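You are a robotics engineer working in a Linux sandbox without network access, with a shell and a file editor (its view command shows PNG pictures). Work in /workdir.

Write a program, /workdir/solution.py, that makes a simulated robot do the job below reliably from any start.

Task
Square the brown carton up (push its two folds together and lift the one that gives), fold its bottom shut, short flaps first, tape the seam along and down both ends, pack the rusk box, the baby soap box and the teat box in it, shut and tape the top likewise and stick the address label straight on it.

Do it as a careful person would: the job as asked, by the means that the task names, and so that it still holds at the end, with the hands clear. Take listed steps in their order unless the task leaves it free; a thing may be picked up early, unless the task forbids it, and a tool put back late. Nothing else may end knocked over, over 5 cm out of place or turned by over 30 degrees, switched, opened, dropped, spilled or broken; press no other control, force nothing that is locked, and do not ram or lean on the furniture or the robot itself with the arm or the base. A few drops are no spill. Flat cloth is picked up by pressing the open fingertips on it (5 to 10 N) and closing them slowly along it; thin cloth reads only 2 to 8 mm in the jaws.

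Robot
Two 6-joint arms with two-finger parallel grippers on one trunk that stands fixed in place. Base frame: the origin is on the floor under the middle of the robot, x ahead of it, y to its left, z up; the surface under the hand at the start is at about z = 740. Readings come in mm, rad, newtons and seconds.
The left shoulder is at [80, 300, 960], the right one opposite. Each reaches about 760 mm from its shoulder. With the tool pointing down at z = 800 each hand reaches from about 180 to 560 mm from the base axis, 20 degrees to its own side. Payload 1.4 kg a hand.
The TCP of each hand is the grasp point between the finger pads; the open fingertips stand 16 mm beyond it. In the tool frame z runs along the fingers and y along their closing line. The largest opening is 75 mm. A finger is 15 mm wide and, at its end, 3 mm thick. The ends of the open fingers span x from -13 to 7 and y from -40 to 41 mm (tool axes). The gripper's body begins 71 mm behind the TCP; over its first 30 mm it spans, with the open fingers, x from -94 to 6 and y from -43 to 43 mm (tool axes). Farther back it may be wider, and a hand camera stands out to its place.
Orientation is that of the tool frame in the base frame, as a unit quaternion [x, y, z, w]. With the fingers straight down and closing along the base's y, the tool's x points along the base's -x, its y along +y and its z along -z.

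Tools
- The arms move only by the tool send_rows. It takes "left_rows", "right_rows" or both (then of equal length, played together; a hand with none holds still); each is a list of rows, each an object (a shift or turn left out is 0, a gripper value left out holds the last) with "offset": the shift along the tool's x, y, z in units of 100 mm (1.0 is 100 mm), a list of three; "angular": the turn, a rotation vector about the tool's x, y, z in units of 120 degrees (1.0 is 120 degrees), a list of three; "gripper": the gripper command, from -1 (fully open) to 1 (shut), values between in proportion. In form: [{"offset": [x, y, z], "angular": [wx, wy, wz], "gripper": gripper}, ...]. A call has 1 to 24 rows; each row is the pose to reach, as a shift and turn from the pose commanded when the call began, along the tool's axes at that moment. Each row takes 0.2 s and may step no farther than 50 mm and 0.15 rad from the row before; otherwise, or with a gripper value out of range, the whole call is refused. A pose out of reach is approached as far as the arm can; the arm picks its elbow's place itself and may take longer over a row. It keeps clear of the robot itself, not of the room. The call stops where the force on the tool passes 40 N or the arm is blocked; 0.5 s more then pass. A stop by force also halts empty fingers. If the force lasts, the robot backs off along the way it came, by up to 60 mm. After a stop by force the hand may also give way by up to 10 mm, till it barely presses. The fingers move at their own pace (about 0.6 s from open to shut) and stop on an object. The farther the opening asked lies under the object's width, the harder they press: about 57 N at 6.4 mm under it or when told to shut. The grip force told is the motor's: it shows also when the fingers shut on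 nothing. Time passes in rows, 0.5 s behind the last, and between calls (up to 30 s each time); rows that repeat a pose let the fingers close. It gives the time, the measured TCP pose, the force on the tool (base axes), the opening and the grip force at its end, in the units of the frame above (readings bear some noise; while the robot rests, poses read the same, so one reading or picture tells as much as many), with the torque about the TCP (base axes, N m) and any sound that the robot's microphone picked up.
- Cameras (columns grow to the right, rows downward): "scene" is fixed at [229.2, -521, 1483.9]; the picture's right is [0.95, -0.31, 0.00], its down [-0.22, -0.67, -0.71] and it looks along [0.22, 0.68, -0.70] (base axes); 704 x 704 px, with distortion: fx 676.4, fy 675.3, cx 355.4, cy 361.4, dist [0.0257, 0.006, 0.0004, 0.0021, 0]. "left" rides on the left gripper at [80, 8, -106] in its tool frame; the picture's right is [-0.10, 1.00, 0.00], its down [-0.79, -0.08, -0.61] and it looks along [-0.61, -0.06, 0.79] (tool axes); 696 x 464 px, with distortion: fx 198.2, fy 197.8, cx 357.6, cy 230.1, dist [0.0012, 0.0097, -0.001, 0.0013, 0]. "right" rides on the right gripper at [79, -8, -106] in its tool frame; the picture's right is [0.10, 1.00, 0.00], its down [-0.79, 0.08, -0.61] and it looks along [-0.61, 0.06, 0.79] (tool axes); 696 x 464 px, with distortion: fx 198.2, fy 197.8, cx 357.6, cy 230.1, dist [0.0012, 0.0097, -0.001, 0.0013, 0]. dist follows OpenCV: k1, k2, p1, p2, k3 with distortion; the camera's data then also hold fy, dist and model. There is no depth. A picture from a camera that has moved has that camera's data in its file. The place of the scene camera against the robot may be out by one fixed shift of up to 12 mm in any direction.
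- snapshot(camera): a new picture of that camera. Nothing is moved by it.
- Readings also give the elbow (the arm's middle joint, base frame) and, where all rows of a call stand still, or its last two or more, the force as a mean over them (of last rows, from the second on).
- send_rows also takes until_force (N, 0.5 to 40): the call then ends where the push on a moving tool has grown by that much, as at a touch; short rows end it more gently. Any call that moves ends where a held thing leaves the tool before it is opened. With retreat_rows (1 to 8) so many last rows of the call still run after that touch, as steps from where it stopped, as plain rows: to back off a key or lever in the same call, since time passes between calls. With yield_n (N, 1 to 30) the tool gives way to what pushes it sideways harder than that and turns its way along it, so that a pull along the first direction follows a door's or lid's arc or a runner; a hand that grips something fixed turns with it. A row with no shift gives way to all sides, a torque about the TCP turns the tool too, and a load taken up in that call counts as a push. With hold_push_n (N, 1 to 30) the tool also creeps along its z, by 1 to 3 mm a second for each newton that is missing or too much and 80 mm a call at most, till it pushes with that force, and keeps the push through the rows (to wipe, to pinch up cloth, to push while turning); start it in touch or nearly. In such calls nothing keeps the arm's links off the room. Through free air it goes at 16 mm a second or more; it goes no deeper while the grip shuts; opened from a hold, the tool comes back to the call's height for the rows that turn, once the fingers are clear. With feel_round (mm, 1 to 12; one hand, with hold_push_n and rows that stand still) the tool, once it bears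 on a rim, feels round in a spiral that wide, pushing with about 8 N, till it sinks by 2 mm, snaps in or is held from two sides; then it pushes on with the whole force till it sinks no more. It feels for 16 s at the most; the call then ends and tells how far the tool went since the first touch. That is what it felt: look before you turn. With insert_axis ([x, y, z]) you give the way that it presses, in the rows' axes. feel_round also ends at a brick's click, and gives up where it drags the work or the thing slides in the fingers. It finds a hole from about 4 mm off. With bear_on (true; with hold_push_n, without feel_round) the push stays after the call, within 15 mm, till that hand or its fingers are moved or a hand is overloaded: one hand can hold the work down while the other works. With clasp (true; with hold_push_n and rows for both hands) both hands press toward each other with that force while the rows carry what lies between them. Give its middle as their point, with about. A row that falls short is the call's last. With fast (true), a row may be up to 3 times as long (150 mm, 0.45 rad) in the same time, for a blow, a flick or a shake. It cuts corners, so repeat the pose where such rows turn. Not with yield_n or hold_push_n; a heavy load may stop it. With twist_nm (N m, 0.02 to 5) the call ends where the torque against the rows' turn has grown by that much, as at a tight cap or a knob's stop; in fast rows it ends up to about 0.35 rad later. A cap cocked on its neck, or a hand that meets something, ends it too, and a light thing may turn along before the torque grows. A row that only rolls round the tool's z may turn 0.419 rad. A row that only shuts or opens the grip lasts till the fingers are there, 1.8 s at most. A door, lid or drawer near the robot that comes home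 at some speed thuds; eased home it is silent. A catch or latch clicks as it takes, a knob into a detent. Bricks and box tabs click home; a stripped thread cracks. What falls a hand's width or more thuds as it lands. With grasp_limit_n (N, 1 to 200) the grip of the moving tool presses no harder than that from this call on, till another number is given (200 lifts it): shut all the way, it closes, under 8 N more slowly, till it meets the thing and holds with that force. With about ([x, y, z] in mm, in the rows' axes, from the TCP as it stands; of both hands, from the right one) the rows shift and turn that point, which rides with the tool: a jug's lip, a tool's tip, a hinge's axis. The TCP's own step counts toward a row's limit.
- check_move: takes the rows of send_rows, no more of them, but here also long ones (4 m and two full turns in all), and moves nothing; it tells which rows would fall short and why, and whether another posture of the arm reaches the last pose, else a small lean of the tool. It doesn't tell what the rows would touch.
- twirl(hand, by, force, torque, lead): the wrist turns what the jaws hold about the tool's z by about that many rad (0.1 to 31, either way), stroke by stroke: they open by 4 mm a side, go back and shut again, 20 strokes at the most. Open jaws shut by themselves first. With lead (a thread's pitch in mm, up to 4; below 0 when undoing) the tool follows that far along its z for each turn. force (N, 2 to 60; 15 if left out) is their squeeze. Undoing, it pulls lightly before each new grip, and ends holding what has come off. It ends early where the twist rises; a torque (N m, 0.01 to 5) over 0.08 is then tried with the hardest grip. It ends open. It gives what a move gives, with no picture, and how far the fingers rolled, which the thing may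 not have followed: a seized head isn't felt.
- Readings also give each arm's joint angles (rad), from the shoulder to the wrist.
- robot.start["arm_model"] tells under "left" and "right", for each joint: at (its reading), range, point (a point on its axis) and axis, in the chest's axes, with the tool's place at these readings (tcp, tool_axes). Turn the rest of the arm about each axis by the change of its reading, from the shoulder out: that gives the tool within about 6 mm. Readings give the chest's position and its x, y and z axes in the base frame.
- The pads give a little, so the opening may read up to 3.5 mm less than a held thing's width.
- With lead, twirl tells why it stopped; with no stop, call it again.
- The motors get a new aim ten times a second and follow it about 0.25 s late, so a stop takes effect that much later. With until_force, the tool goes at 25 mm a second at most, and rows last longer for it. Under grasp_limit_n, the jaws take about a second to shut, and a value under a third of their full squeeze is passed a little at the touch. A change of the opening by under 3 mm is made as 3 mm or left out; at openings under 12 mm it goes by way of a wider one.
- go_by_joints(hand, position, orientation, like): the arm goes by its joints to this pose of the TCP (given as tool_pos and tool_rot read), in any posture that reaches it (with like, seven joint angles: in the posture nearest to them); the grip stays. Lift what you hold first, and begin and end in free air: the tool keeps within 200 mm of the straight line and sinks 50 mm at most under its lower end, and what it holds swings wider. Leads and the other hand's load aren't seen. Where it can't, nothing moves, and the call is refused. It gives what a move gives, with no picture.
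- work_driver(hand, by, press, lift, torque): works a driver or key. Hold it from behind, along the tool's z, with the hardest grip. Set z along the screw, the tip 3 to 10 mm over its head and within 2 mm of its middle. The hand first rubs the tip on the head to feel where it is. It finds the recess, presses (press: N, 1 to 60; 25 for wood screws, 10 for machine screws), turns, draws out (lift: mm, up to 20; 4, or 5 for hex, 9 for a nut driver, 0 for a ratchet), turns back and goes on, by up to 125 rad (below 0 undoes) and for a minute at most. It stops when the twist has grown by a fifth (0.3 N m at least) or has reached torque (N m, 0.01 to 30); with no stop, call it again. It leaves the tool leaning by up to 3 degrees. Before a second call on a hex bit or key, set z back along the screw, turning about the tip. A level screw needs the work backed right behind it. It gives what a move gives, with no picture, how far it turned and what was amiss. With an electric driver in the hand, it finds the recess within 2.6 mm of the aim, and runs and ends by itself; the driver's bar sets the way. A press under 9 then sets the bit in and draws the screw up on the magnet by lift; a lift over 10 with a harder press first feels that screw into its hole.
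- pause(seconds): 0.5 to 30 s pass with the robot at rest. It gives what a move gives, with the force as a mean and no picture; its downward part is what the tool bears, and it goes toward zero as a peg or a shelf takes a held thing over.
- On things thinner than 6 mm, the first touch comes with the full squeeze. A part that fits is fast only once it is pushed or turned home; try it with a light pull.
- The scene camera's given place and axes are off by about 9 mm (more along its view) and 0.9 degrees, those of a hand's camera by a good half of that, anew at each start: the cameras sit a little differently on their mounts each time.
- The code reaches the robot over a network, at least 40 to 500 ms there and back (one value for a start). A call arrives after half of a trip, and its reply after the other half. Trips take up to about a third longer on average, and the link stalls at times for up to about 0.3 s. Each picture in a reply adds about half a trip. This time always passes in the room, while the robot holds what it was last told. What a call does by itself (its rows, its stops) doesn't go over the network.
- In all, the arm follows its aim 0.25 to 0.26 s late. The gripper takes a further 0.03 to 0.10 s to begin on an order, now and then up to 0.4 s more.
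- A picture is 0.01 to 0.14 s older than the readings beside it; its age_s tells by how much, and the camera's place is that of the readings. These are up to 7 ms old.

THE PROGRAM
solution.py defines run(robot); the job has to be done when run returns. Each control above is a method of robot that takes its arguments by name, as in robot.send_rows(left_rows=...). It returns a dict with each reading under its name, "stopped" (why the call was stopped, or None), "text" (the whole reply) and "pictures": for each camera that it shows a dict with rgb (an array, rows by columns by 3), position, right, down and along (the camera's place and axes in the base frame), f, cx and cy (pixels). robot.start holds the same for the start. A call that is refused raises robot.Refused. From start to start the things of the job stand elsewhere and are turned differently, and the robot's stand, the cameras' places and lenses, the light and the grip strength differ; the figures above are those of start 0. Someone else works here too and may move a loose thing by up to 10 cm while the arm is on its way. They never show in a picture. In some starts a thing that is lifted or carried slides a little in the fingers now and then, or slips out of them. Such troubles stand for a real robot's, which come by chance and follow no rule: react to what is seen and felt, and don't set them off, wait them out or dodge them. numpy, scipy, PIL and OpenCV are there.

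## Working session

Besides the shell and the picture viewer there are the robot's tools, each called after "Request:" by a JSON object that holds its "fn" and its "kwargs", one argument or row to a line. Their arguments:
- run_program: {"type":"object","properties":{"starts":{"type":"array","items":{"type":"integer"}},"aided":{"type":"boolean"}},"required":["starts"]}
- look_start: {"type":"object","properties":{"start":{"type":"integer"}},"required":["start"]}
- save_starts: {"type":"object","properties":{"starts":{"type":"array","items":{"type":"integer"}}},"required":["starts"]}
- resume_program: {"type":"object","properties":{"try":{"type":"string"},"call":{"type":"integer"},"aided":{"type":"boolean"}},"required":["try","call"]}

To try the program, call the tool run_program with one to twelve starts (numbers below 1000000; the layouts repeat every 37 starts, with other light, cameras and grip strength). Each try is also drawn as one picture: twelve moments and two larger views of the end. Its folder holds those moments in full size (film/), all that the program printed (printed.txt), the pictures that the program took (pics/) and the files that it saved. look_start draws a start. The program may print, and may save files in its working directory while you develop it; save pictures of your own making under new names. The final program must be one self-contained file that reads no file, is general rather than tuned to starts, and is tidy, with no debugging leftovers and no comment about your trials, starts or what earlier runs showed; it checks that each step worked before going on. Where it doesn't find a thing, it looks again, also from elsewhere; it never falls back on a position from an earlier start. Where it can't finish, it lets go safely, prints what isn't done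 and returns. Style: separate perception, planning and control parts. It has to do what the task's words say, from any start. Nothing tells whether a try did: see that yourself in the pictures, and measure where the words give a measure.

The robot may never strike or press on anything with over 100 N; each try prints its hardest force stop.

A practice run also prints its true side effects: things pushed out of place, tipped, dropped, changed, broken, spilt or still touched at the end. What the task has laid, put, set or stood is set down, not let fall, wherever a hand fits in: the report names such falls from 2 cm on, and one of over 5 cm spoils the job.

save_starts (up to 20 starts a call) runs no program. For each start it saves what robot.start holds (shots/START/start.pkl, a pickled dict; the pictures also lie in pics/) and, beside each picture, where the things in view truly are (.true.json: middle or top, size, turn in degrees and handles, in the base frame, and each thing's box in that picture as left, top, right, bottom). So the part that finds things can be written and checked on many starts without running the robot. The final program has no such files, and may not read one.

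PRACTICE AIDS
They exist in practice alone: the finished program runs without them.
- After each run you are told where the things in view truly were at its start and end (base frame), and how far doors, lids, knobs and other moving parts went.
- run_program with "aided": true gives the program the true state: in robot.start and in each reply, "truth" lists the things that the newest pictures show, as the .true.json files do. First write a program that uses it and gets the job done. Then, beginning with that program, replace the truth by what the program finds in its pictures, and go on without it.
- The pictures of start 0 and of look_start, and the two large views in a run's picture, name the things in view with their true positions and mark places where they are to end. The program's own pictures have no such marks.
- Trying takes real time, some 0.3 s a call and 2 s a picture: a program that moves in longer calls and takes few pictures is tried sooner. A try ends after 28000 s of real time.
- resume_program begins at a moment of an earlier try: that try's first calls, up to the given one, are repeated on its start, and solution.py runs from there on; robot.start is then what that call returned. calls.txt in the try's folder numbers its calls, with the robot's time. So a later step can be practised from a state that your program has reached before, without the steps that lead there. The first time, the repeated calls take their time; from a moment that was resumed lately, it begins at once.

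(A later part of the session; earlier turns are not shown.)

Request:
{"fn": "run_program", "kwargs": {
  "starts": [1,15,18,33,0,2,10,11],
  "aided": true
}}

```text
start 1: the program ran to its end; ended at 863 s after 367 calls; force stops 1, the hardest at 44 N; side effects: none; picture: runs/092_start1/film.png
truly, at the start (base frame, mm): brown carton middle [312.0, -163.0, 742.0], turned -135.0 degrees; rusk box middle [385.0, 76.0, 760.0], turned -127.0 degrees; brown carton inside top [280.0, -132.0, 818.0], turned -135.0 degrees; baby soap box middle [467.0, -15.0, 756.0], turned -135.0 degrees; teat box middle [554.0, 120.0, 760.0], turned -138.0 degrees; address label middle [573.0, -92.0, 815.0], turned -135.0 degrees; brown carton front top flap middle [375.0, -226.0, 742.0], turned to 0.0 degrees (shut 90.0, open 0.0); brown carton left top flap middle [397.0, -199.0, 748.0], turned to 0.0 degrees (shut 90.0, open 0.0); brown carton left wall middle [337.0, -139.0, 748.0], turned to 2.0 degrees (shut 90.0, open 0.0); brown carton back top flap middle [269.0, -332.0, 751.0], turned to 0.0 degrees (shut 90.0, open 0.0); brown carton back wall middle [206.0, -269.0, 751.0], turned to 178.0 degrees (shut 90.0, open 0.0); brown carton left bottom flap middle [277.0, -79.0, 748.0], turned to 0.0 degrees (shut 90.0, open 0.0); brown carton front bottom flap middle [249.0, -101.0, 742.0], turned to 0.0 degrees (shut 90.0, open 0.0); brown carton back bottom flap middle [143.0, -207.0, 751.0], turned to 0.0 degrees (shut 90.0, open 0.0); carton leaflet middle [518.0, -472.0, 873.0], turned -134.0 degrees; label feeder middle [591.0, -110.0, 777.0], turned -135.0 degrees
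truly, at the end (base frame, mm): brown carton middle [259.0, -236.0, 866.0], turned -28.0 degrees; rusk box middle [558.0, 249.0, 760.0], turned -147.0 degrees; brown carton inside top [295.0, -169.0, 911.0], turned -28.0 degrees; baby soap box middle [450.0, 170.0, 756.0], turned -159.0 degrees; teat box middle [554.0, 120.0, 760.0], turned -138.0 degrees; address label middle [573.0, -92.0, 815.0], turned -135.0 degrees; brown carton right wall middle [395.0, -222.0, 866.0], turned to 89.0 degrees (shut 90.0, open 0.0); brown carton right bottom flap middle [361.0, -203.0, 913.0], turned to 89.9 degrees (shut 90.0, open 0.0); carton leaflet middle [518.0, -472.0, 873.0], turned -134.0 degrees; brown carton front bottom flap middle [277.0, -202.0, 917.0], turned to 90.2 degrees (shut 90.0, open 0.0); brown carton right top flap middle [395.0, -222.0, 782.0], turned to -0.6 degrees (shut 90.0, open 0.0); blue tape gun middle [254.0, -439.0, 769.0], turned -129.0 degrees; brown carton front top flap middle [259.0, -235.0, 778.0], turned to 1.4 degrees (shut 90.0, open 0.0); brown carton back bottom flap middle [315.0, -136.0, 917.0], turned to 90.2 degrees (shut 90.0, open 0.0); brown carton left bottom flap middle [231.0, -135.0, 913.0], turned to 89.9 degrees (shut 90.0, open 0.0); brown carton back wall middle [334.0, -102.0, 866.0], turned to 91.0 degrees (shut 90.0, open 0.0)
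truly, parts that move: brown carton front top flap turns from 90 (shut) to 0 (open) degrees: 0 at the start, -0.3 to 2.6 on the way, 1.4 at the end; brown carton left top flap turns from 90 (shut) to 0 (open) degrees: 0 at the start, 0 to 0 on the way, -0 at the end; brown carton left wall turns from 90 (shut) to 0 (open) degrees: 2 at the start, 2 to 135 on the way, 89 at the end; brown carton back top flap turns from 90 (shut) to 0 (open) degrees: 0 at the start, -1.1 to 9.2 on the way, -0.1 at the end; brown carton back wall turns from 90 (shut) to 0 (open) degrees: 178 at the start, 45 to 178 on the way, 91 at the end; brown carton left bottom flap turns from 90 (shut) to 0 (open) degrees: 0 at the start, -9.2 to 159.5 on the way, 89.9 at the end; brown carton front bottom flap turns from 90 (shut) to 0 (open) degrees: 0 at the start, -1.3 to 90.3 on the way, 90.2 at the end; brown carton back bottom flap turns from 90 (shut) to 0 (open) degrees: 0 at the start, -1.2 to 90.3 on the way, 90.2 at the end
Trying to make room: stopped in row 10 (right hand): the force on the tool passed its limit at 44 N (the readings are from after the stop); the commanded pose is now the measured one
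Trying to turn the carton over: the carton is not to be seen
Trying to turn the carton over: the carton is not to be seen
Trying to turn the carton over: the carton is not to be seen
Trying to turn the carton over: the carton is not to be seen

start 15: the program ran to its end; ended at 1392 s after 731 calls; force stops 0; side effects: none; picture: runs/092_start15/film.png
truly, at the start (base frame, mm): brown carton middle [312.0, -163.0, 742.0], turned -135.0 degrees; rusk box middle [395.0, 68.0, 760.0], turned -137.0 degrees; brown carton inside top [280.0, -132.0, 818.0], turned -135.0 degrees; baby soap box middle [467.0, -15.0, 756.0], turned -135.0 degrees; teat box middle [565.0, 126.0, 760.0], turned 120.0 degrees; address label middle [573.0, -92.0, 815.0], turned -135.0 degrees; brown carton left top flap middle [397.0, -199.0, 748.0], turned to 0.0 degrees (shut 90.0, open 0.0); brown carton front top flap middle [375.0, -226.0, 742.0], turned to 0.0 degrees (shut 90.0, open 0.0); brown carton left wall middle [337.0, -139.0, 748.0], turned to 2.0 degrees (shut 90.0, open 0.0); brown carton back top flap middle [269.0, -332.0, 751.0], turned to 0.0 degrees (shut 90.0, open 0.0); brown carton back wall middle [206.0, -269.0, 751.0], turned to 178.0 degrees (shut 90.0, open 0.0); brown carton left bottom flap middle [277.0, -79.0, 748.0], turned to 0.0 degrees (shut 90.0, open 0.0); brown carton front bottom flap middle [249.0, -101.0, 742.0], turned to 0.0 degrees (shut 90.0, open 0.0); brown carton back bottom flap middle [143.0, -207.0, 751.0], turned to 0.0 degrees (shut 90.0, open 0.0); carton leaflet middle [532.0, -455.0, 873.0], turned -136.0 degrees; label feeder middle [591.0, -110.0, 777.0], turned -135.0 degrees
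truly, at the end (base frame, mm): brown carton middle [358.0, -191.0, 792.0], turned 131.0 degrees; address label middle [593.0, -103.0, 815.0], turned -133.0 degrees; brown carton front top flap middle [387.0, -166.0, 843.0], turned to 90.2 degrees (shut 90.0, open 0.0); brown carton right top flap middle [367.0, -85.0, 839.0], turned to 89.9 degrees (shut 90.0, open 0.0); brown carton left top flap middle [464.0, -196.0, 839.0], turned to 89.9 degrees (shut 90.0, open 0.0); brown carton back top flap middle [445.0, -115.0, 843.0], turned to 90.2 degrees (shut 90.0, open 0.0); brown carton left wall middle [489.0, -225.0, 792.0], turned to 89.8 degrees (shut 90.0, open 0.0); brown carton right wall middle [342.0, -56.0, 792.0], turned to 89.8 degrees (shut 90.0, open 0.0); brown carton back wall middle [474.0, -90.0, 792.0], turned to 90.2 degrees (shut 90.0, open 0.0); brown carton back bottom flap middle [445.0, -115.0, 742.0], turned to 90.0 degrees (shut 90.0, open 0.0); carton leaflet middle [532.0, -455.0, 873.0], turned -136.0 degrees; label feeder middle [591.0, -111.0, 777.0], turned -135.0 degrees; blue tape gun middle [262.0, -440.0, 769.0], turned -130.0 degrees
truly, parts that move: brown carton left top flap turns from 90 (shut) to 0 (open) degrees: 0 at the start, -0.3 to 91.1 on the way, 89.9 at the end; brown carton front top flap turns from 90 (shut) to 0 (open) degrees: 0 at the start, -1.6 to 90.3 on the way, 90.2 at the end; brown carton left wall turns from 90 (shut) to 0 (open) degrees: 2 at the start, 2 to 135 on the way, 89.8 at the end; brown carton back top flap turns from 90 (shut) to 0 (open) degrees: 0 at the start, -2.3 to 90.3 on the way, 90.2 at the end; brown carton back wall turns from 90 (shut) to 0 (open) degrees: 178 at the start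, 45 to 178 on the way, 90.2 at the end; brown carton left bottom flap turns from 90 (shut) to 0 (open) degrees: 0 at the start, -8.9 to 155.5 on the way, 89.7 at the end; brown carton front bottom flap turns from 90 (shut) to 0 (open) degrees: 0 at the start, -1.8 to 90.3 on the way, 90 at the end; brown carton back bottom flap turns from 90 (shut) to 0 (open) degrees: 0 at the start, -1.6 to 90.3 on the way, 90 at the end
Trying to tape the bottom: the tape does not cover the seam and both ends
Trying to tape the bottom: the tape does not cover the seam and both ends
Trying to stick the label on: the stuck label is not to be seen

start 18: the program ran to its end; ended at 297 s after 110 calls; force stops 3, the hardest at 45 N; side effects: none; picture: runs/092_start18/film.png
truly, at the start (base frame, mm): brown carton middle [312.0, -163.0, 742.0], turned -135.0 degrees; rusk box middle [396.0, 64.0, 760.0], turned -121.0 degrees; brown carton inside top [280.0, -132.0, 818.0], turned -135.0 degrees; baby soap box middle [467.0, -15.0, 756.0], turned -135.0 degrees; teat box middle [553.0, 100.0, 760.0], turned 162.0 degrees; address label middle [573.0, -92.0, 815.0], turned -135.0 degrees; brown carton left wall middle [337.0, -139.0, 748.0], turned to 2.0 degrees (shut 90.0, open 0.0); brown carton left bottom flap middle [277.0, -79.0, 748.0], turned to 0.0 degrees (shut 90.0, open 0.0); brown carton front bottom flap middle [249.0, -101.0, 742.0], turned to 0.0 degrees (shut 90.0, open 0.0); brown carton left top flap middle [397.0, -199.0, 748.0], turned to 0.0 degrees (shut 90.0, open 0.0); brown carton front top flap middle [375.0, -226.0, 742.0], turned to 0.0 degrees (shut 90.0, open 0.0); brown carton back wall middle [206.0, -269.0, 751.0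], turned to 178.0 degrees (shut 90.0, open 0.0); brown carton back bottom flap middle [143.0, -207.0, 751.0], turned to 0.0 degrees (shut 90.0, open 0.0); brown carton back top flap middle [269.0, -332.0, 751.0], turned to 0.0 degrees (shut 90.0, open 0.0); label feeder middle [591.0, -110.0, 777.0], turned -135.0 degrees; carton leaflet middle [492.0, -481.0, 873.0], turned -134.0 degrees
truly, at the end (base frame, mm): brown carton middle [312.0, -163.0, 742.0], turned -135.0 degrees; rusk box middle [572.0, 236.0, 760.0], turned -126.0 degrees; brown carton inside top [280.0, -132.0, 818.0], turned -135.0 degrees; baby soap box middle [494.0, -92.0, 756.0], turned -116.0 degrees; teat box middle [553.0, 100.0, 760.0], turned 162.0 degrees; address label middle [573.0, -92.0, 815.0], turned -135.0 degrees; carton leaflet middle [492.0, -481.0, 873.0], turned -134.0 degrees; brown carton back top flap middle [269.0, -332.0, 751.0], turned to 0.0 degrees (shut 90.0, open 0.0); brown carton front top flap middle [375.0, -226.0, 742.0], turned to 0.0 degrees (shut 90.0, open 0.0); brown carton left top flap middle [397.0, -199.0, 748.0], turned to 0.0 degrees (shut 90.0, open 0.0); brown carton back wall middle [206.0, -269.0, 751.0], turned to 178.0 degrees (shut 90.0, open 0.0); brown carton left wall middle [337.0, -139.0, 748.0], turned to 2.0 degrees (shut 90.0, open 0.0); brown carton back bottom flap middle [143.0, -207.0, 751.0], turned to 0.0 degrees (shut 90.0, open 0.0); brown carton front bottom flap middle [249.0, -101.0, 742.0], turned to 0.0 degrees (shut 90.0, open 0.0); brown carton left bottom flap middle [277.0, -79.0, 748.0], turned to 0.0 degrees (shut 90.0, open 0.0); label feeder middle [591.0, -111.0, 777.0], turned -135.0 degrees
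truly, parts that move: brown carton left wall turns from 90 (shut) to 0 (open) degrees: 2 at the start, 2 to 2 on the way, 2 at the end; brown carton left bottom flap turns from 90 (shut) to 0 (open) degrees: 0 at the start, 0 to 0 on the way, 0 at the end; brown carton front bottom flap turns from 90 (shut) to 0 (open) degrees: 0 at the start, 0 to 0 on the way, 0 at the end; brown carton left top flap turns from 90 (shut) to 0 (open) degrees: 0 at the start, 0 to 0 on the way, 0 at the end; brown carton front top flap turns from 90 (shut) to 0 (open) degrees: 0 at the start, 0 to 0 on the way, 0 at the end; brown carton back wall turns from 90 (shut) to 0 (open) degrees: 178 at the start, 178 to 178 on the way, 178 at the end; brown carton back bottom flap turns from 90 (shut) to 0 (open) degrees: 0 at the start, 0 to 0 on the way, 0 at the end; brown carton back top flap turns from 90 (shut) to 0 (open) degrees: 0 at the start, 0 to 0 on the way, 0 at the end
Trying to make room: the jaws did not get the baby soap box
Trying to make room: stopped in row 7 (left hand): the force on the tool passed its limit at 40 N (the readings are from after the stop); the commanded pose is now the measured one
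Trying to make room: stopped in row 7 (left hand): the force on the tool passed its limit at 42 N (the readings are from after the stop); the commanded pose is now the measured one
Trying to make room: stopped in row 7 (left hand): the force on the tool passed its limit at 45 N (the readings are from after the stop); the commanded pose is now the measured one

start 33: the program ran to its end; ended at 1248 s after 632 calls; force stops 0; side effects: none; picture: runs/092_start33/film.png
truly, at the start (base frame, mm): brown carton middle [382.0, -234.0, 742.0], turned -135.0 degrees; rusk box middle [457.0, -5.0, 760.0], turned -136.0 degrees; brown carton inside top [351.0, -203.0, 818.0], turned -135.0 degrees; baby soap box middle [542.0, -82.0, 756.0], turned -143.0 degrees; teat box middle [628.0, 58.0, 760.0], turned -152.0 degrees; address label middle [643.0, -163.0, 815.0], turned -135.0 degrees; brown carton left bottom flap middle [347.0, -149.0, 748.0], turned to 0.0 degrees (shut 90.0, open 0.0); brown carton front bottom flap middle [320.0, -171.0, 742.0], turned to 0.0 degrees (shut 90.0, open 0.0); brown carton left wall middle [407.0, -209.0, 748.0], turned to 2.0 degrees (shut 90.0, open 0.0); brown carton back bottom flap middle [214.0, -277.0, 751.0], turned to 0.0 degrees (shut 90.0, open 0.0); brown carton back wall middle [276.0, -340.0, 751.0], turned to 178.0 degrees (shut 90.0, open 0.0); brown carton left top flap middle [467.0, -269.0, 748.0], turned to 0.0 degrees (shut 90.0, open 0.0); brown carton front top flap middle [445.0, -297.0, 742.0], turned to 0.0 degrees (shut 90.0, open 0.0); cooktop dial middle [550.0, 522.0, 887.0], turned to 210.0 degrees (shut 210.0, open 0.0); brown carton right bottom flap middle [192.0, -305.0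, 744.0], turned to -0.0 degrees (shut 90.0, open 0.0); brown carton back top flap middle [339.0, -403.0, 751.0], turned to 0.0 degrees (shut 90.0, open 0.0)
truly, at the end (base frame, mm): brown carton middle [376.0, -110.0, 792.0], turned 99.0 degrees; address label middle [643.0, -163.0, 815.0], turned -135.0 degrees; blue tape gun middle [352.0, -413.0, 769.0], turned -111.0 degrees; brown carton left wall middle [469.0, -207.0, 792.0], turned to 88.9 degrees (shut 90.0, open 0.0); brown carton left top flap middle [463.0, -169.0, 839.0], turned to 89.9 degrees (shut 90.0, open 0.0); carton leaflet middle [598.0, -518.0, 873.0], turned -139.0 degrees; brown carton front top flap middle [413.0, -104.0, 843.0], turned to 90.2 degrees (shut 90.0, open 0.0); brown carton back top flap middle [489.0, -89.0, 843.0], turned to 90.3 degrees (shut 90.0, open 0.0); brown carton back wall middle [527.0, -83.0, 792.0], turned to 91.1 degrees (shut 90.0, open 0.0); brown carton right wall middle [434.0, 14.0, 792.0], turned to 88.9 degrees (shut 90.0, open 0.0); brown carton right top flap middle [440.0, -23.0, 839.0], turned to 90.0 degrees (shut 90.0, open 0.0); label feeder middle [662.0, -181.0, 777.0], turned -135.0 degrees; brown carton right bottom flap middle [440.0, -23.0, 745.0], turned to 89.7 degrees (shut 90.0, open 0.0)
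truly, parts that move: brown carton left bottom flap turns from 90 (shut) to 0 (open) degrees: 0 at the start, -9.8 to 157.5 on the way, 89.7 at the end; brown carton front bottom flap turns from 90 (shut) to 0 (open) degrees: 0 at the start, -1.4 to 90.3 on the way, 90 at the end; brown carton left wall turns from 90 (shut) to 0 (open) degrees: 2 at the start, 2 to 135 on the way, 88.9 at the end; brown carton back bottom flap turns from 90 (shut) to 0 (open) degrees: 0 at the start, -1.4 to 90.3 on the way, 90 at the end; brown carton back wall turns from 90 (shut) to 0 (open) degrees: 178 at the start, 45 to 178 on the way, 91.1 at the end; brown carton left top flap turns from 90 (shut) to 0 (open) degrees: 0 at the start, -0.6 to 91.9 on the way, 89.9 at the end; brown carton front top flap turns from 90 (shut) to 0 (open) degrees: 0 at the start, -1.6 to 90.3 on the way, 90.2 at the end; cooktop dial turns from 210 (shut) to 0 (open) degrees: 210 at the start, 210 to 210 on the way, 210 at the end
Trying to pack the teat box: stopped in row 4 (left hand): the held thing left the tool; the commanded pose is now the measured one
Trying to pack the teat box: stopped in row 4 (left hand): the held thing left the tool; the commanded pose is now the measured one
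Trying to take the label: the label did not come off its feeder
Trying to take the label: the label did not come off its feeder
Trying to take the label: the label did not come off its feeder
Trying to take the label: the label did not come off its feeder

start 0: the program ran to its end; ended at 1103 s after 578 calls; force stops 0; side effects: none; picture: runs/092_start0/film.png
truly, at the start (base frame, mm): brown carton middle [386.0, 55.0, 742.0], turned -90.0 degrees; rusk box middle [296.0, 270.0, 760.0], turned -90.0 degrees; brown carton inside top [341.0, 55.0, 818.0], turned -90.0 degrees; baby soap box middle [392.0, 275.0, 756.0], turned -84.0 degrees; teat box middle [370.0, 444.0, 760.0], turned -2.0 degrees; address label middle [520.0, 290.0, 815.0], turned -90.0 degrees; brown carton left bottom flap middle [301.0, 90.0, 748.0], turned to 0.0 degrees (shut 90.0, open 0.0); brown carton front bottom flap middle [297.0, 55.0, 742.0], turned to 0.0 degrees (shut 90.0, open 0.0); brown carton left wall middle [386.0, 90.0, 748.0], turned to 2.0 degrees (shut 90.0, open 0.0); brown carton back bottom flap middle [297.0, -95.0, 751.0], turned to 0.0 degrees (shut 90.0, open 0.0); brown carton back wall middle [386.0, -95.0, 751.0], turned to 178.0 degrees (shut 90.0, open 0.0); brown carton right bottom flap middle [301.0, -130.0, 744.0], turned to -0.0 degrees (shut 90.0, open 0.0); brown carton left top flap middle [471.0, 90.0, 748.0], turned to 0.0 degrees (shut 90.0, open 0.0); brown carton right wall middle [386.0, -130.0, 744.0], turned to 2.0 degrees (shut 90.0, open 0.0); brown carton front top flap middle [475.0, 55.0, 742.0], turned to 0.0 degrees (shut 90.0, open 0.0); brown carton back top flap middle [475.0, -95.0, 751.0], turned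 to 0.0 degrees (shut 90.0, open 0.0)
truly, at the end (base frame, mm): brown carton middle [416.0, -129.0, 792.0], turned 132.0 degrees; address label middle [450.0, -96.0, 845.0], turned -137.0 degrees; blue tape gun middle [445.0, -389.0, 769.0], turned 13.0 degrees; label feeder middle [546.0, 290.0, 777.0], turned -90.0 degrees; brown carton front top flap middle [444.0, -104.0, 843.0], turned to 90.3 degrees (shut 90.0, open 0.0); brown carton left top flap middle [521.0, -132.0, 839.0], turned to 90.0 degrees (shut 90.0, open 0.0); brown carton left wall middle [547.0, -159.0, 792.0], turned to 88.6 degrees (shut 90.0, open 0.0); brown carton front bottom flap middle [444.0, -104.0, 742.0], turned to 90.0 degrees (shut 90.0, open 0.0); brown carton back top flap middle [500.0, -49.0, 843.0], turned to 90.2 degrees (shut 90.0, open 0.0); brown carton right wall middle [397.0, 7.0, 792.0], turned to 88.6 degrees (shut 90.0, open 0.0); brown carton right top flap middle [423.0, -21.0, 839.0], turned to 90.0 degrees (shut 90.0, open 0.0); brown carton back wall middle [528.0, -24.0, 792.0], turned to 91.4 degrees (shut 90.0, open 0.0)
truly, parts that move: brown carton left bottom flap turns from 90 (shut) to 0 (open) degrees: 0 at the start, -8.8 to 160.7 on the way, 89.7 at the end; brown carton front bottom flap turns from 90 (shut) to 0 (open) degrees: 0 at the start, -0.8 to 90.3 on the way, 90 at the end; brown carton left wall turns from 90 (shut) to 0 (open) degrees: 2 at the start, 2 to 135 on the way, 88.6 at the end; brown carton back bottom flap turns from 90 (shut) to 0 (open) degrees: 0 at the start, -1.2 to 90.3 on the way, 90 at the end; brown carton back wall turns from 90 (shut) to 0 (open) degrees: 178 at the start, 45 to 178 on the way, 91.4 at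 the end; brown carton right bottom flap turns from 90 (shut) to 0 (open) degrees: -0 at the start, -0 to 90 on the way, 89.7 at the end; brown carton left top flap turns from 90 (shut) to 0 (open) degrees: 0 at the start, -1 to 91.8 on the way, 90 at the end; brown carton right wall turns from 90 (shut) to 0 (open) degrees: 2 at the start, 2 to 135 on the way, 88.6 at the end

start 2: the program ran to its end; ended at 1052 s after 568 calls; force stops 0; side effects: none; picture: runs/092_start2/film.png
truly, at the start (base frame, mm): brown carton middle [386.0, 5.0, 742.0], turned -90.0 degrees; rusk box middle [288.0, 222.0, 760.0], turned -92.0 degrees; brown carton inside top [341.0, 5.0, 818.0], turned -90.0 degrees; baby soap box middle [392.0, 223.0, 756.0], turned -88.0 degrees; teat box middle [366.0, 400.0, 760.0], turned 41.0 degrees; address label middle [520.0, 240.0, 815.0], turned -90.0 degrees; brown carton left bottom flap middle [301.0, 40.0, 748.0], turned to 0.0 degrees (shut 90.0, open 0.0); brown carton front bottom flap middle [297.0, 5.0, 742.0], turned to 0.0 degrees (shut 90.0, open 0.0); brown carton left wall middle [386.0, 40.0, 748.0], turned to 2.0 degrees (shut 90.0, open 0.0); brown carton back bottom flap middle [297.0, -145.0, 751.0], turned to 0.0 degrees (shut 90.0, open 0.0); brown carton back wall middle [386.0, -145.0, 751.0], turned to 178.0 degrees (shut 90.0, open 0.0); brown carton right bottom flap middle [301.0, -180.0, 744.0], turned to -0.0 degrees (shut 90.0, open 0.0); brown carton left top flap middle [471.0, 40.0, 748.0], turned to 0.0 degrees (shut 90.0, open 0.0); brown carton front top flap middle [475.0, 5.0, 742.0], turned to 0.0 degrees (shut 90.0, open 0.0); brown carton right wall middle [386.0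, -180.0, 744.0], turned to 2.0 degrees (shut 90.0, open 0.0); brown carton back top flap middle [475.0, -145.0, 751.0], turned to 0.0 degrees (shut 90.0, open 0.0)
truly, at the end (base frame, mm): brown carton middle [416.0, -125.0, 792.0], turned 133.0 degrees; address label middle [450.0, -94.0, 845.0], turned -137.0 degrees; blue tape gun middle [403.0, -444.0, 769.0], turned 7.0 degrees; brown carton front top flap middle [443.0, -99.0, 843.0], turned to 90.3 degrees (shut 90.0, open 0.0); label feeder middle [546.0, 240.0, 777.0], turned -90.0 degrees; brown carton left top flap middle [522.0, -126.0, 839.0], turned to 89.9 degrees (shut 90.0, open 0.0); brown carton left wall middle [548.0, -154.0, 792.0], turned to 89.6 degrees (shut 90.0, open 0.0); brown carton front bottom flap middle [443.0, -99.0, 742.0], turned to 90.0 degrees (shut 90.0, open 0.0); brown carton back top flap middle [499.0, -45.0, 843.0], turned to 90.2 degrees (shut 90.0, open 0.0); brown carton right wall middle [395.0, 10.0, 792.0], turned to 89.6 degrees (shut 90.0, open 0.0); brown carton right top flap middle [421.0, -18.0, 839.0], turned to 90.0 degrees (shut 90.0, open 0.0); brown carton back wall middle [527.0, -19.0, 792.0], turned to 90.4 degrees (shut 90.0, open 0.0)
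truly, parts that move: brown carton left bottom flap turns from 90 (shut) to 0 (open) degrees: 0 at the start, -9.6 to 157.7 on the way, 89.7 at the end; brown carton front bottom flap turns from 90 (shut) to 0 (open) degrees: 0 at the start, -0.8 to 90.3 on the way, 90 at the end; brown carton left wall turns from 90 (shut) to 0 (open) degrees: 2 at the start, 2 to 135 on the way, 89.6 at the end; brown carton back bottom flap turns from 90 (shut) to 0 (open) degrees: 0 at the start, -1.1 to 90.3 on the way, 90 at the end; brown carton back wall turns from 90 (shut) to 0 (open) degrees: 178 at the start, 45 to 178 on the way, 90.4 at the end; brown carton right bottom flap turns from 90 (shut) to 0 (open) degrees: -0 at the start, -0.1 to 90 on the way, 89.7 at the end; brown carton left top flap turns from 90 (shut) to 0 (open) degrees: 0 at the start, -1 to 92.7 on the way, 89.9 at the end; brown carton front top flap turns from 90 (shut) to 0 (open) degrees: 0 at the start, -1.8 to 90.3 on the way, 90.3 at the end

start 10: the program ran to its end; ended at 1006 s after 518 calls; force stops 0; side effects: none; picture: runs/092_start10/film.png
truly, at the start (base frame, mm): brown carton middle [481.0, -77.0, 742.0], turned -88.0 degrees; rusk box middle [391.0, 176.0, 760.0], turned -92.0 degrees; brown carton inside top [437.0, -78.0, 818.0], turned -88.0 degrees; baby soap box middle [491.0, 170.0, 756.0], turned -90.0 degrees; teat box middle [443.0, 323.0, 760.0], turned 154.0 degrees; address label middle [620.0, 190.0, 815.0], turned -90.0 degrees; brown carton left bottom flap middle [395.0, -44.0, 748.0], turned to 0.0 degrees (shut 90.0, open 0.0); brown carton front bottom flap middle [393.0, -80.0, 742.0], turned to 0.0 degrees (shut 90.0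, open 0.0); cooktop dial middle [70.0, 609.0, 887.0], turned to 210.0 degrees (shut 210.0, open 0.0); brown carton back bottom flap middle [398.0, -229.0, 751.0], turned to 0.0 degrees (shut 90.0, open 0.0); brown carton left wall middle [480.0, -41.0, 748.0], turned to 2.0 degrees (shut 90.0, open 0.0); brown carton right bottom flap middle [403.0, -264.0, 744.0], turned to -0.0 degrees (shut 90.0, open 0.0); brown carton back wall middle [486.0, -226.0, 751.0], turned to 178.0 degrees (shut 90.0, open 0.0); brown carton right wall middle [488.0, -262.0, 744.0], turned to 2.0 degrees (shut 90.0, open 0.0); brown carton left top flap middle [565.0, -38.0, 748.0], turned to 0.0 degrees (shut 90.0, open 0.0); brown carton front top flap middle [570.0, -73.0, 742.0], turned to 0.0 degrees (shut 90.0, open 0.0)
truly, at the end (base frame, mm): brown carton middle [412.0, -127.0, 792.0], turned 132.0 degrees; address label middle [450.0, -92.0, 846.0], turned -138.0 degrees; blue tape gun middle [544.0, -486.0, 769.0], turned 14.0 degrees; brown carton front top flap middle [441.0, -102.0, 843.0], turned to 90.3 degrees (shut 90.0, open 0.0); brown carton left top flap middle [517.0, -130.0, 839.0], turned to 89.9 degrees (shut 90.0, open 0.0); brown carton left wall middle [543.0, -158.0, 792.0], turned to 88.8 degrees (shut 90.0, open 0.0); brown carton front bottom flap middle [441.0, -102.0, 742.0], turned to 90.0 degrees (shut 90.0, open 0.0); brown carton back top flap middle [497.0, -48.0, 843.0], turned to 90.2 degrees (shut 90.0, open 0.0); brown carton right wall middle [395.0, 9.0, 792.0], turned to 88.8 degrees (shut 90.0, open 0.0); brown carton right top flap middle [420.0, -19.0, 839.0], turned to 90.0 degrees (shut 90.0, open 0.0); cooktop dial middle [70.0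, 609.0, 887.0], turned to 210.0 degrees (shut 210.0, open 0.0); label feeder middle [646.0, 190.0, 777.0], turned -90.0 degrees; brown carton back wall middle [525.0, -23.0, 792.0], turned to 91.2 degrees (shut 90.0, open 0.0)
truly, parts that move: brown carton left bottom flap turns from 90 (shut) to 0 (open) degrees: 0 at the start, -9.3 to 159.4 on the way, 89.7 at the end; brown carton front bottom flap turns from 90 (shut) to 0 (open) degrees: 0 at the start, -1.4 to 90.3 on the way, 90 at the end; cooktop dial turns from 210 (shut) to 0 (open) degrees: 210 at the start, 210 to 210 on the way, 210 at the end; brown carton back bottom flap turns from 90 (shut) to 0 (open) degrees: 0 at the start, -0.8 to 90.3 on the way, 90 at the end; brown carton left wall turns from 90 (shut) to 0 (open) degrees: 2 at the start, 2 to 135 on the way, 88.8 at the end; brown carton right bottom flap turns from 90 (shut) to 0 (open) degrees: -0 at the start, -0 to 93.2 on the way, 89.7 at the end; brown carton back wall turns from 90 (shut) to 0 (open) degrees: 178 at the start, 45 to 178 on the way, 91.2 at the end; brown carton right wall turns from 90 (shut) to 0 (open) degrees: 2 at the start, 2 to 135 on the way, 88.8 at the end

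start 11: the program ran to its end; ended at 1018 s after 512 calls; force stops 0; side effects: none; picture: runs/092_start11/film.png
truly, at the start (base frame, mm): brown carton middle [486.0, -45.0, 742.0], turned -90.0 degrees; rusk box middle [396.0, 170.0, 760.0], turned -90.0 degrees; brown carton inside top [441.0, -45.0, 818.0], turned -90.0 degrees; baby soap box middle [491.0, 170.0, 756.0], turned -90.0 degrees; teat box middle [442.0, 297.0, 760.0], turned -95.0 degrees; address label middle [620.0, 190.0, 815.0], turned -90.0 degrees; brown carton left bottom flap middle [401.0, -10.0, 748.0], turned to 0.0 degrees (shut 90.0, open 0.0); brown carton front bottom flap middle [397.0, -45.0, 742.0], turned to 0.0 degrees (shut 90.0, open 0.0); brown carton back bottom flap middle [397.0, -195.0, 751.0], turned to 0.0 degrees (shut 90.0, open 0.0); brown carton left wall middle [486.0, -10.0, 748.0], turned to 2.0 degrees (shut 90.0, open 0.0); brown carton right bottom flap middle [401.0, -230.0, 744.0], turned to -0.0 degrees (shut 90.0, open 0.0); brown carton back wall middle [486.0, -195.0, 751.0], turned to 178.0 degrees (shut 90.0, open 0.0); brown carton right wall middle [486.0, -230.0, 744.0], turned to 2.0 degrees (shut 90.0, open 0.0); brown carton left top flap middle [571.0, -10.0, 748.0], turned to 0.0 degrees (shut 90.0, open 0.0); brown carton front top flap middle [575.0, -45.0, 742.0], turned to 0.0 degrees (shut 90.0, open 0.0); label feeder middle [646.0, 190.0, 777.0], turned -90.0 degrees
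truly, at the end (base frame, mm): brown carton middle [410.0, -129.0, 792.0], turned 130.0 degrees; address label middle [449.0, -103.0, 845.0], turned -139.0 degrees; blue tape gun middle [531.0, -476.0, 769.0], turned -1.0 degrees; brown carton left top flap middle [516.0, -135.0, 839.0], turned to 90.0 degrees (shut 90.0, open 0.0); brown carton front top flap middle [439.0, -104.0, 843.0], turned to 90.3 degrees (shut 90.0, open 0.0); brown carton left wall middle [541.0, -163.0, 792.0], turned to 89.1 degrees (shut 90.0, open 0.0); brown carton front bottom flap middle [439.0, -104.0, 742.0], turned to 90.0 degrees (shut 90.0, open 0.0); brown carton back top flap middle [497.0, -52.0, 843.0], turned to 90.2 degrees (shut 90.0, open 0.0); brown carton right wall middle [396.0, 7.0, 792.0], turned to 89.1 degrees (shut 90.0, open 0.0); brown carton right top flap middle [421.0, -22.0, 839.0], turned to 90.0 degrees (shut 90.0, open 0.0); label feeder middle [646.0, 190.0, 777.0], turned -90.0 degrees; brown carton back wall middle [526.0, -28.0, 792.0], turned to 90.9 degrees (shut 90.0, open 0.0)
truly, parts that move: brown carton left bottom flap turns from 90 (shut) to 0 (open) degrees: 0 at the start, -9.2 to 158.5 on the way, 89.7 at the end; brown carton front bottom flap turns from 90 (shut) to 0 (open) degrees: 0 at the start, -0.9 to 90.3 on the way, 90 at the end; brown carton back bottom flap turns from 90 (shut) to 0 (open) degrees: 0 at the start, -1.4 to 90.3 on the way, 90 at the end; brown carton left wall turns from 90 (shut) to 0 (open) degrees: 2 at the start, 2 to 135 on the way, 89.1 at the end; brown carton right bottom flap turns from 90 (shut) to 0 (open) degrees: -0 at the start, -0.1 to 90.9 on the way, 89.7 at the end; brown carton back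 wall turns from 90 (shut) to 0 (open) degrees: 178 at the start, 45 to 178 on the way, 90.9 at the end; brown carton right wall turns from 90 (shut) to 0 (open) degrees: 2 at the start, 2 to 135 on the way, 89.1 at the end; brown carton left top flap turns from 90 (shut) to 0 (open) degrees: 0 at the start, -1.2 to 93 on the way, 90 at the end
```

```bash
cd /workdir; for s in 1 15 18 33; do echo "--- $s"; grep -E '^(FAIL|TROUBLE|==|pick|place|.*NO)' runs/092_start$s/log.txt | cut -c1-190; done
```

```text
--- 1
place open [370,-30] 180 [35,16,20,31]
place pack [360,-42] 185 [88,24]
place turn [420,-150] 123 [161,11,8,19,32,61,14]
place stan [375,-135] 123 [32,16]
place clos [390,-102] 123 [106,10,7,12,17,48]
place gun_ [265,-440] 50 [276,22,22]
place home [28,-519] 147 [35,19]
== find the things: call 39 t 113
pick rusk box 0 0 0 11
place marg [555,245] 213 [57,44,27]
pick baby soap box 0 0 0 10
place marg [450,170] 200 [33,23,35]
TROUBLE @78 stopped in row 10 (right hand): the force on the tool passed its limit at 44 N (the readings are from after the stop); the commanded pose is now the m make_room:1696 slide_flat_c
== make room: call 96 t 275
== square the carton up: call 123 t 338
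== stand it on its top: call 134 t 368
== fetch the tape gun: call 153 t 403
== short: call 195 t 478
== fold the bottom: call 214 t 521
== tape the bottom: call 281 t 655
@301 turn_over r cart [10,18,10,19,16,9] NO [1,90,90,90,90]
@304 turn_over r cart [9,21,14,9,14,13] NO [1,90,90,90,90]
@308 turn_over r cart [15,15,13,14,16,10] NO [-1,90,90,90,90]
@310 turn_over r cart [11,12,20,11,17,5] NO [-1,90,90,90,90]
TROUBLE @310 the carton is not to be seen turn_over:1954 find:1087
@317 tumble r cart [15,8] NO [-1,90,90,90,90]
@319 tumble r cart [8,21,16,12,7,14] NO [-1,90,90,90,90]
@321 tumble r cart [12,15,18,16,11,20] NO [-1,90,90,90,90]
@325 tumble r cart [4,12,11,8,7,3] NO [-1,90,90,90,90]
@327 tumble r cart [7,14,21,9,7,9] NO [-1,90,90,90,90]
TROUBLE @327 the carton is not to be seen turn_over:1956 tumble:1931 approach:1548 find:1087
@337 tumble l cart [10,1,3,10,2,1] NO [-1,90,90,90,90]
@339 tumble l cart [5,11,14,3,2] NO [-1,90,90,90,90]
@341 tumble l cart [4,8,8,4,5,4] NO [-1,90,90,90,90]
@343 tumble l cart [4,3,14,5,5,18] NO [-1,90,90,90,90]
@345 tumble l cart [9,17,15,13] NO [-1,90,90,90,90]
@347 tumble l cart [7,16,18] NO [-1,90,90,90,90]
TROUBLE @347 the carton is not to be seen turn_over:1956 tumble:1931 approach:1548 find:1087
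@356 tumble r cart [11,15,8,16,10,7] NO [-1,90,90,90,90]
@358 tumble r cart [12,19,18,5,4,16] NO [-1,90,90,90,90]
@360 tumble r cart [7,16,15,20,20,14] NO [-1,90,90,90,90]
@362 tumble r cart [14,15,17,11,11,8] NO [-1,90,90,90,90]
TROUBLE @362 the carton is not to be seen turn_over:1956 tumble:1931 approach:1548 find:1087
FAIL gave up turn the carton over
--- 15
place open [355,-45] 180 [39,20,17,31]
place pack [360,-42] 185 [91,21]
place turn [420,-15] 138 [76,2,13,7,11,41,21]
place stan [390,15] 138 [18,30]
place clos [390,-102] 123 [109,9,7,12,17,48]
place gun_ [265,-440] 50 [278,20,22]
place home [37,-509] 153 [50,18]
== find the things: call 38 t 100
pick rusk box 0 0 0 11
place marg [555,260] 203 [42,48,25]
pick baby soap box 0 0 0 10
place marg [450,170] 226 [52,27,26]
== make room: call 83 t 222
== square the carton up: call 114 t 288
== stand it on its top: call 126 t 318
== fetch the tape gun: call 145 t 350
== short: call 189 t 415
== fold the bottom: call 208 t 453
TROUBLE @279 the tape does not cover the seam and both ends tape_end:2024
TROUBLE @348 the tape does not cover the seam and both ends tape_end:2024
== tape the bottom: call 417 t 824
== turn the carton over: call 458 t 902
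pick rusk box 0 0 0 11
== pack the rusk box: call 487 t 951
pick baby soap box 0 0 0 11
== pack the baby soap box: call 510 t 988
pick teat box 0 -6 0 10
== pack the teat box: call 530 t 1020
== short: call 577 t 1096
== fold the top: call 597 t 1135
== tape the top: call 662 t 1259
@665 take_label l labe [31,32,22,9,7] NO 
@669 take_label l labe [30,11,30,10,22] NO 
@676 take_label l labe [32,9,31,15,9] NO 
== take the label: call 684 t 1300
@712 stick_label r stuc [22,16] NO 
@715 stick_label r stuc [23,19] NO 
@717 stick_label r stuc [22,28] NO 
@721 stick_label r stuc [30,22] NO 
TROUBLE @721 the stuck label is not to be seen stick_label:2060 find:1087
FAIL KeyError('left') attempt:1614 stick_label:2046
--- 18
place open [355,-45] 180 [36,20,20,31]
place pack [360,-42] 185 [88,22]
place turn [420,-150] 123 [162,8,8,19,32,61,14]
place stan [375,-135] 123 [29,16]
place clos [390,-102] 123 [107,7,7,12,17,48]
place gun_ [265,-440] 50 [276,22,22]
place home [5,-510] 156 [35,21]
== find the things: call 38 t 117
pick rusk box 0 0 0 11
place marg [570,230] 234 [83,40,26]
pick baby soap box 0 0 0 10
TROUBLE @69 the jaws did not get the baby soap box make_room:1686 pick:1973 shut_on:1569
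pick baby soap box 180 0 16 -5
@76 pick l baby [9] NO 
TROUBLE @85 stopped in row 7 (left hand): the force on the tool passed its limit at 40 N (the readings are from after the stop); the commanded pose is now the mea make_room:1686 pick:1972 re
pick baby soap box 0 0 -8 -14
TROUBLE @95 stopped in row 7 (left hand): the force on the tool passed its limit at 42 N (the readings are from after the stop); the commanded pose is now the mea make_room:1686 pick:1972 re
pick baby soap box 0 0 -8 -14
TROUBLE @104 stopped in row 7 (left hand): the force on the tool passed its limit at 45 N (the readings are from after the stop); the commanded pose is now the mea make_room:1686 pick:1972 r
FAIL gave up make room
--- 33
place open [430,-75] 175 [17,23,57,45]
place pack [375,-57] 190 [12,79]
place turn [435,-60] 138 [17,42,28,41,18,52,15]
place stan [435,-60] 138 [36,14]
place clos [435,-87] 128 [33,13,16,17,23,61]
place gun_ [355,-410] 70 [175,22,54]
place home [110,-582] 147 [50,70]
== find the things: call 38 t 106
pick rusk box 180 0 0 11
place marg [555,140] 234 [36,22,24]
pick baby soap box 180 0 20 4
place marg [660,185] 237 [79,9,7]
== make room: call 87 t 212
== square the carton up: call 118 t 279
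== stand it on its top: call 130 t 309
== fetch the tape gun: call 148 t 339
== short: call 191 t 414
== fold the bottom: call 210 t 453
== tape the bottom: call 284 t 599
== turn the carton over: call 324 t 678
pick rusk box 180 0 0 11
== pack the rusk box: call 347 t 723
pick baby soap box 180 12 12 5
place marg [540,140] 237 [27,47,26,34]
pick baby soap box 180 0 0 11
== pack the baby soap box: call 386 t 786
pick teat box 0 -12 -24 -2
TROUBLE @393 stopped in row 4 (left hand): the held thing left the tool; the commanded pose is now the measured one pack:1990 pick:1975 lift:706 line:623 lines:620 play:599
pick teat box 0 -12 -24 -2
TROUBLE @406 stopped in row 4 (left hand): the held thing left the tool; the commanded pose is now the measured one pack:1990 pick:1975 lift:706 line:623 lines:620 play:599
pick teat box 0 -12 -24 0
place marg [540,140] 210 [27,72,65,33]
pick teat box 0 0 0 11
== pack the teat box: call 449 t 892
== short: call 494 t 974
== fold the top: call 513 t 1014
== tape the top: call 580 t 1145
TROUBLE @589 the label did not come off its feeder take_label:2035
TROUBLE @601 the label did not come off its feeder take_label:2035
TROUBLE @614 the label did not come off its feeder take_label:2035
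TROUBLE @627 the label did not come off its feeder take_label:2035
FAIL gave up take the label
```

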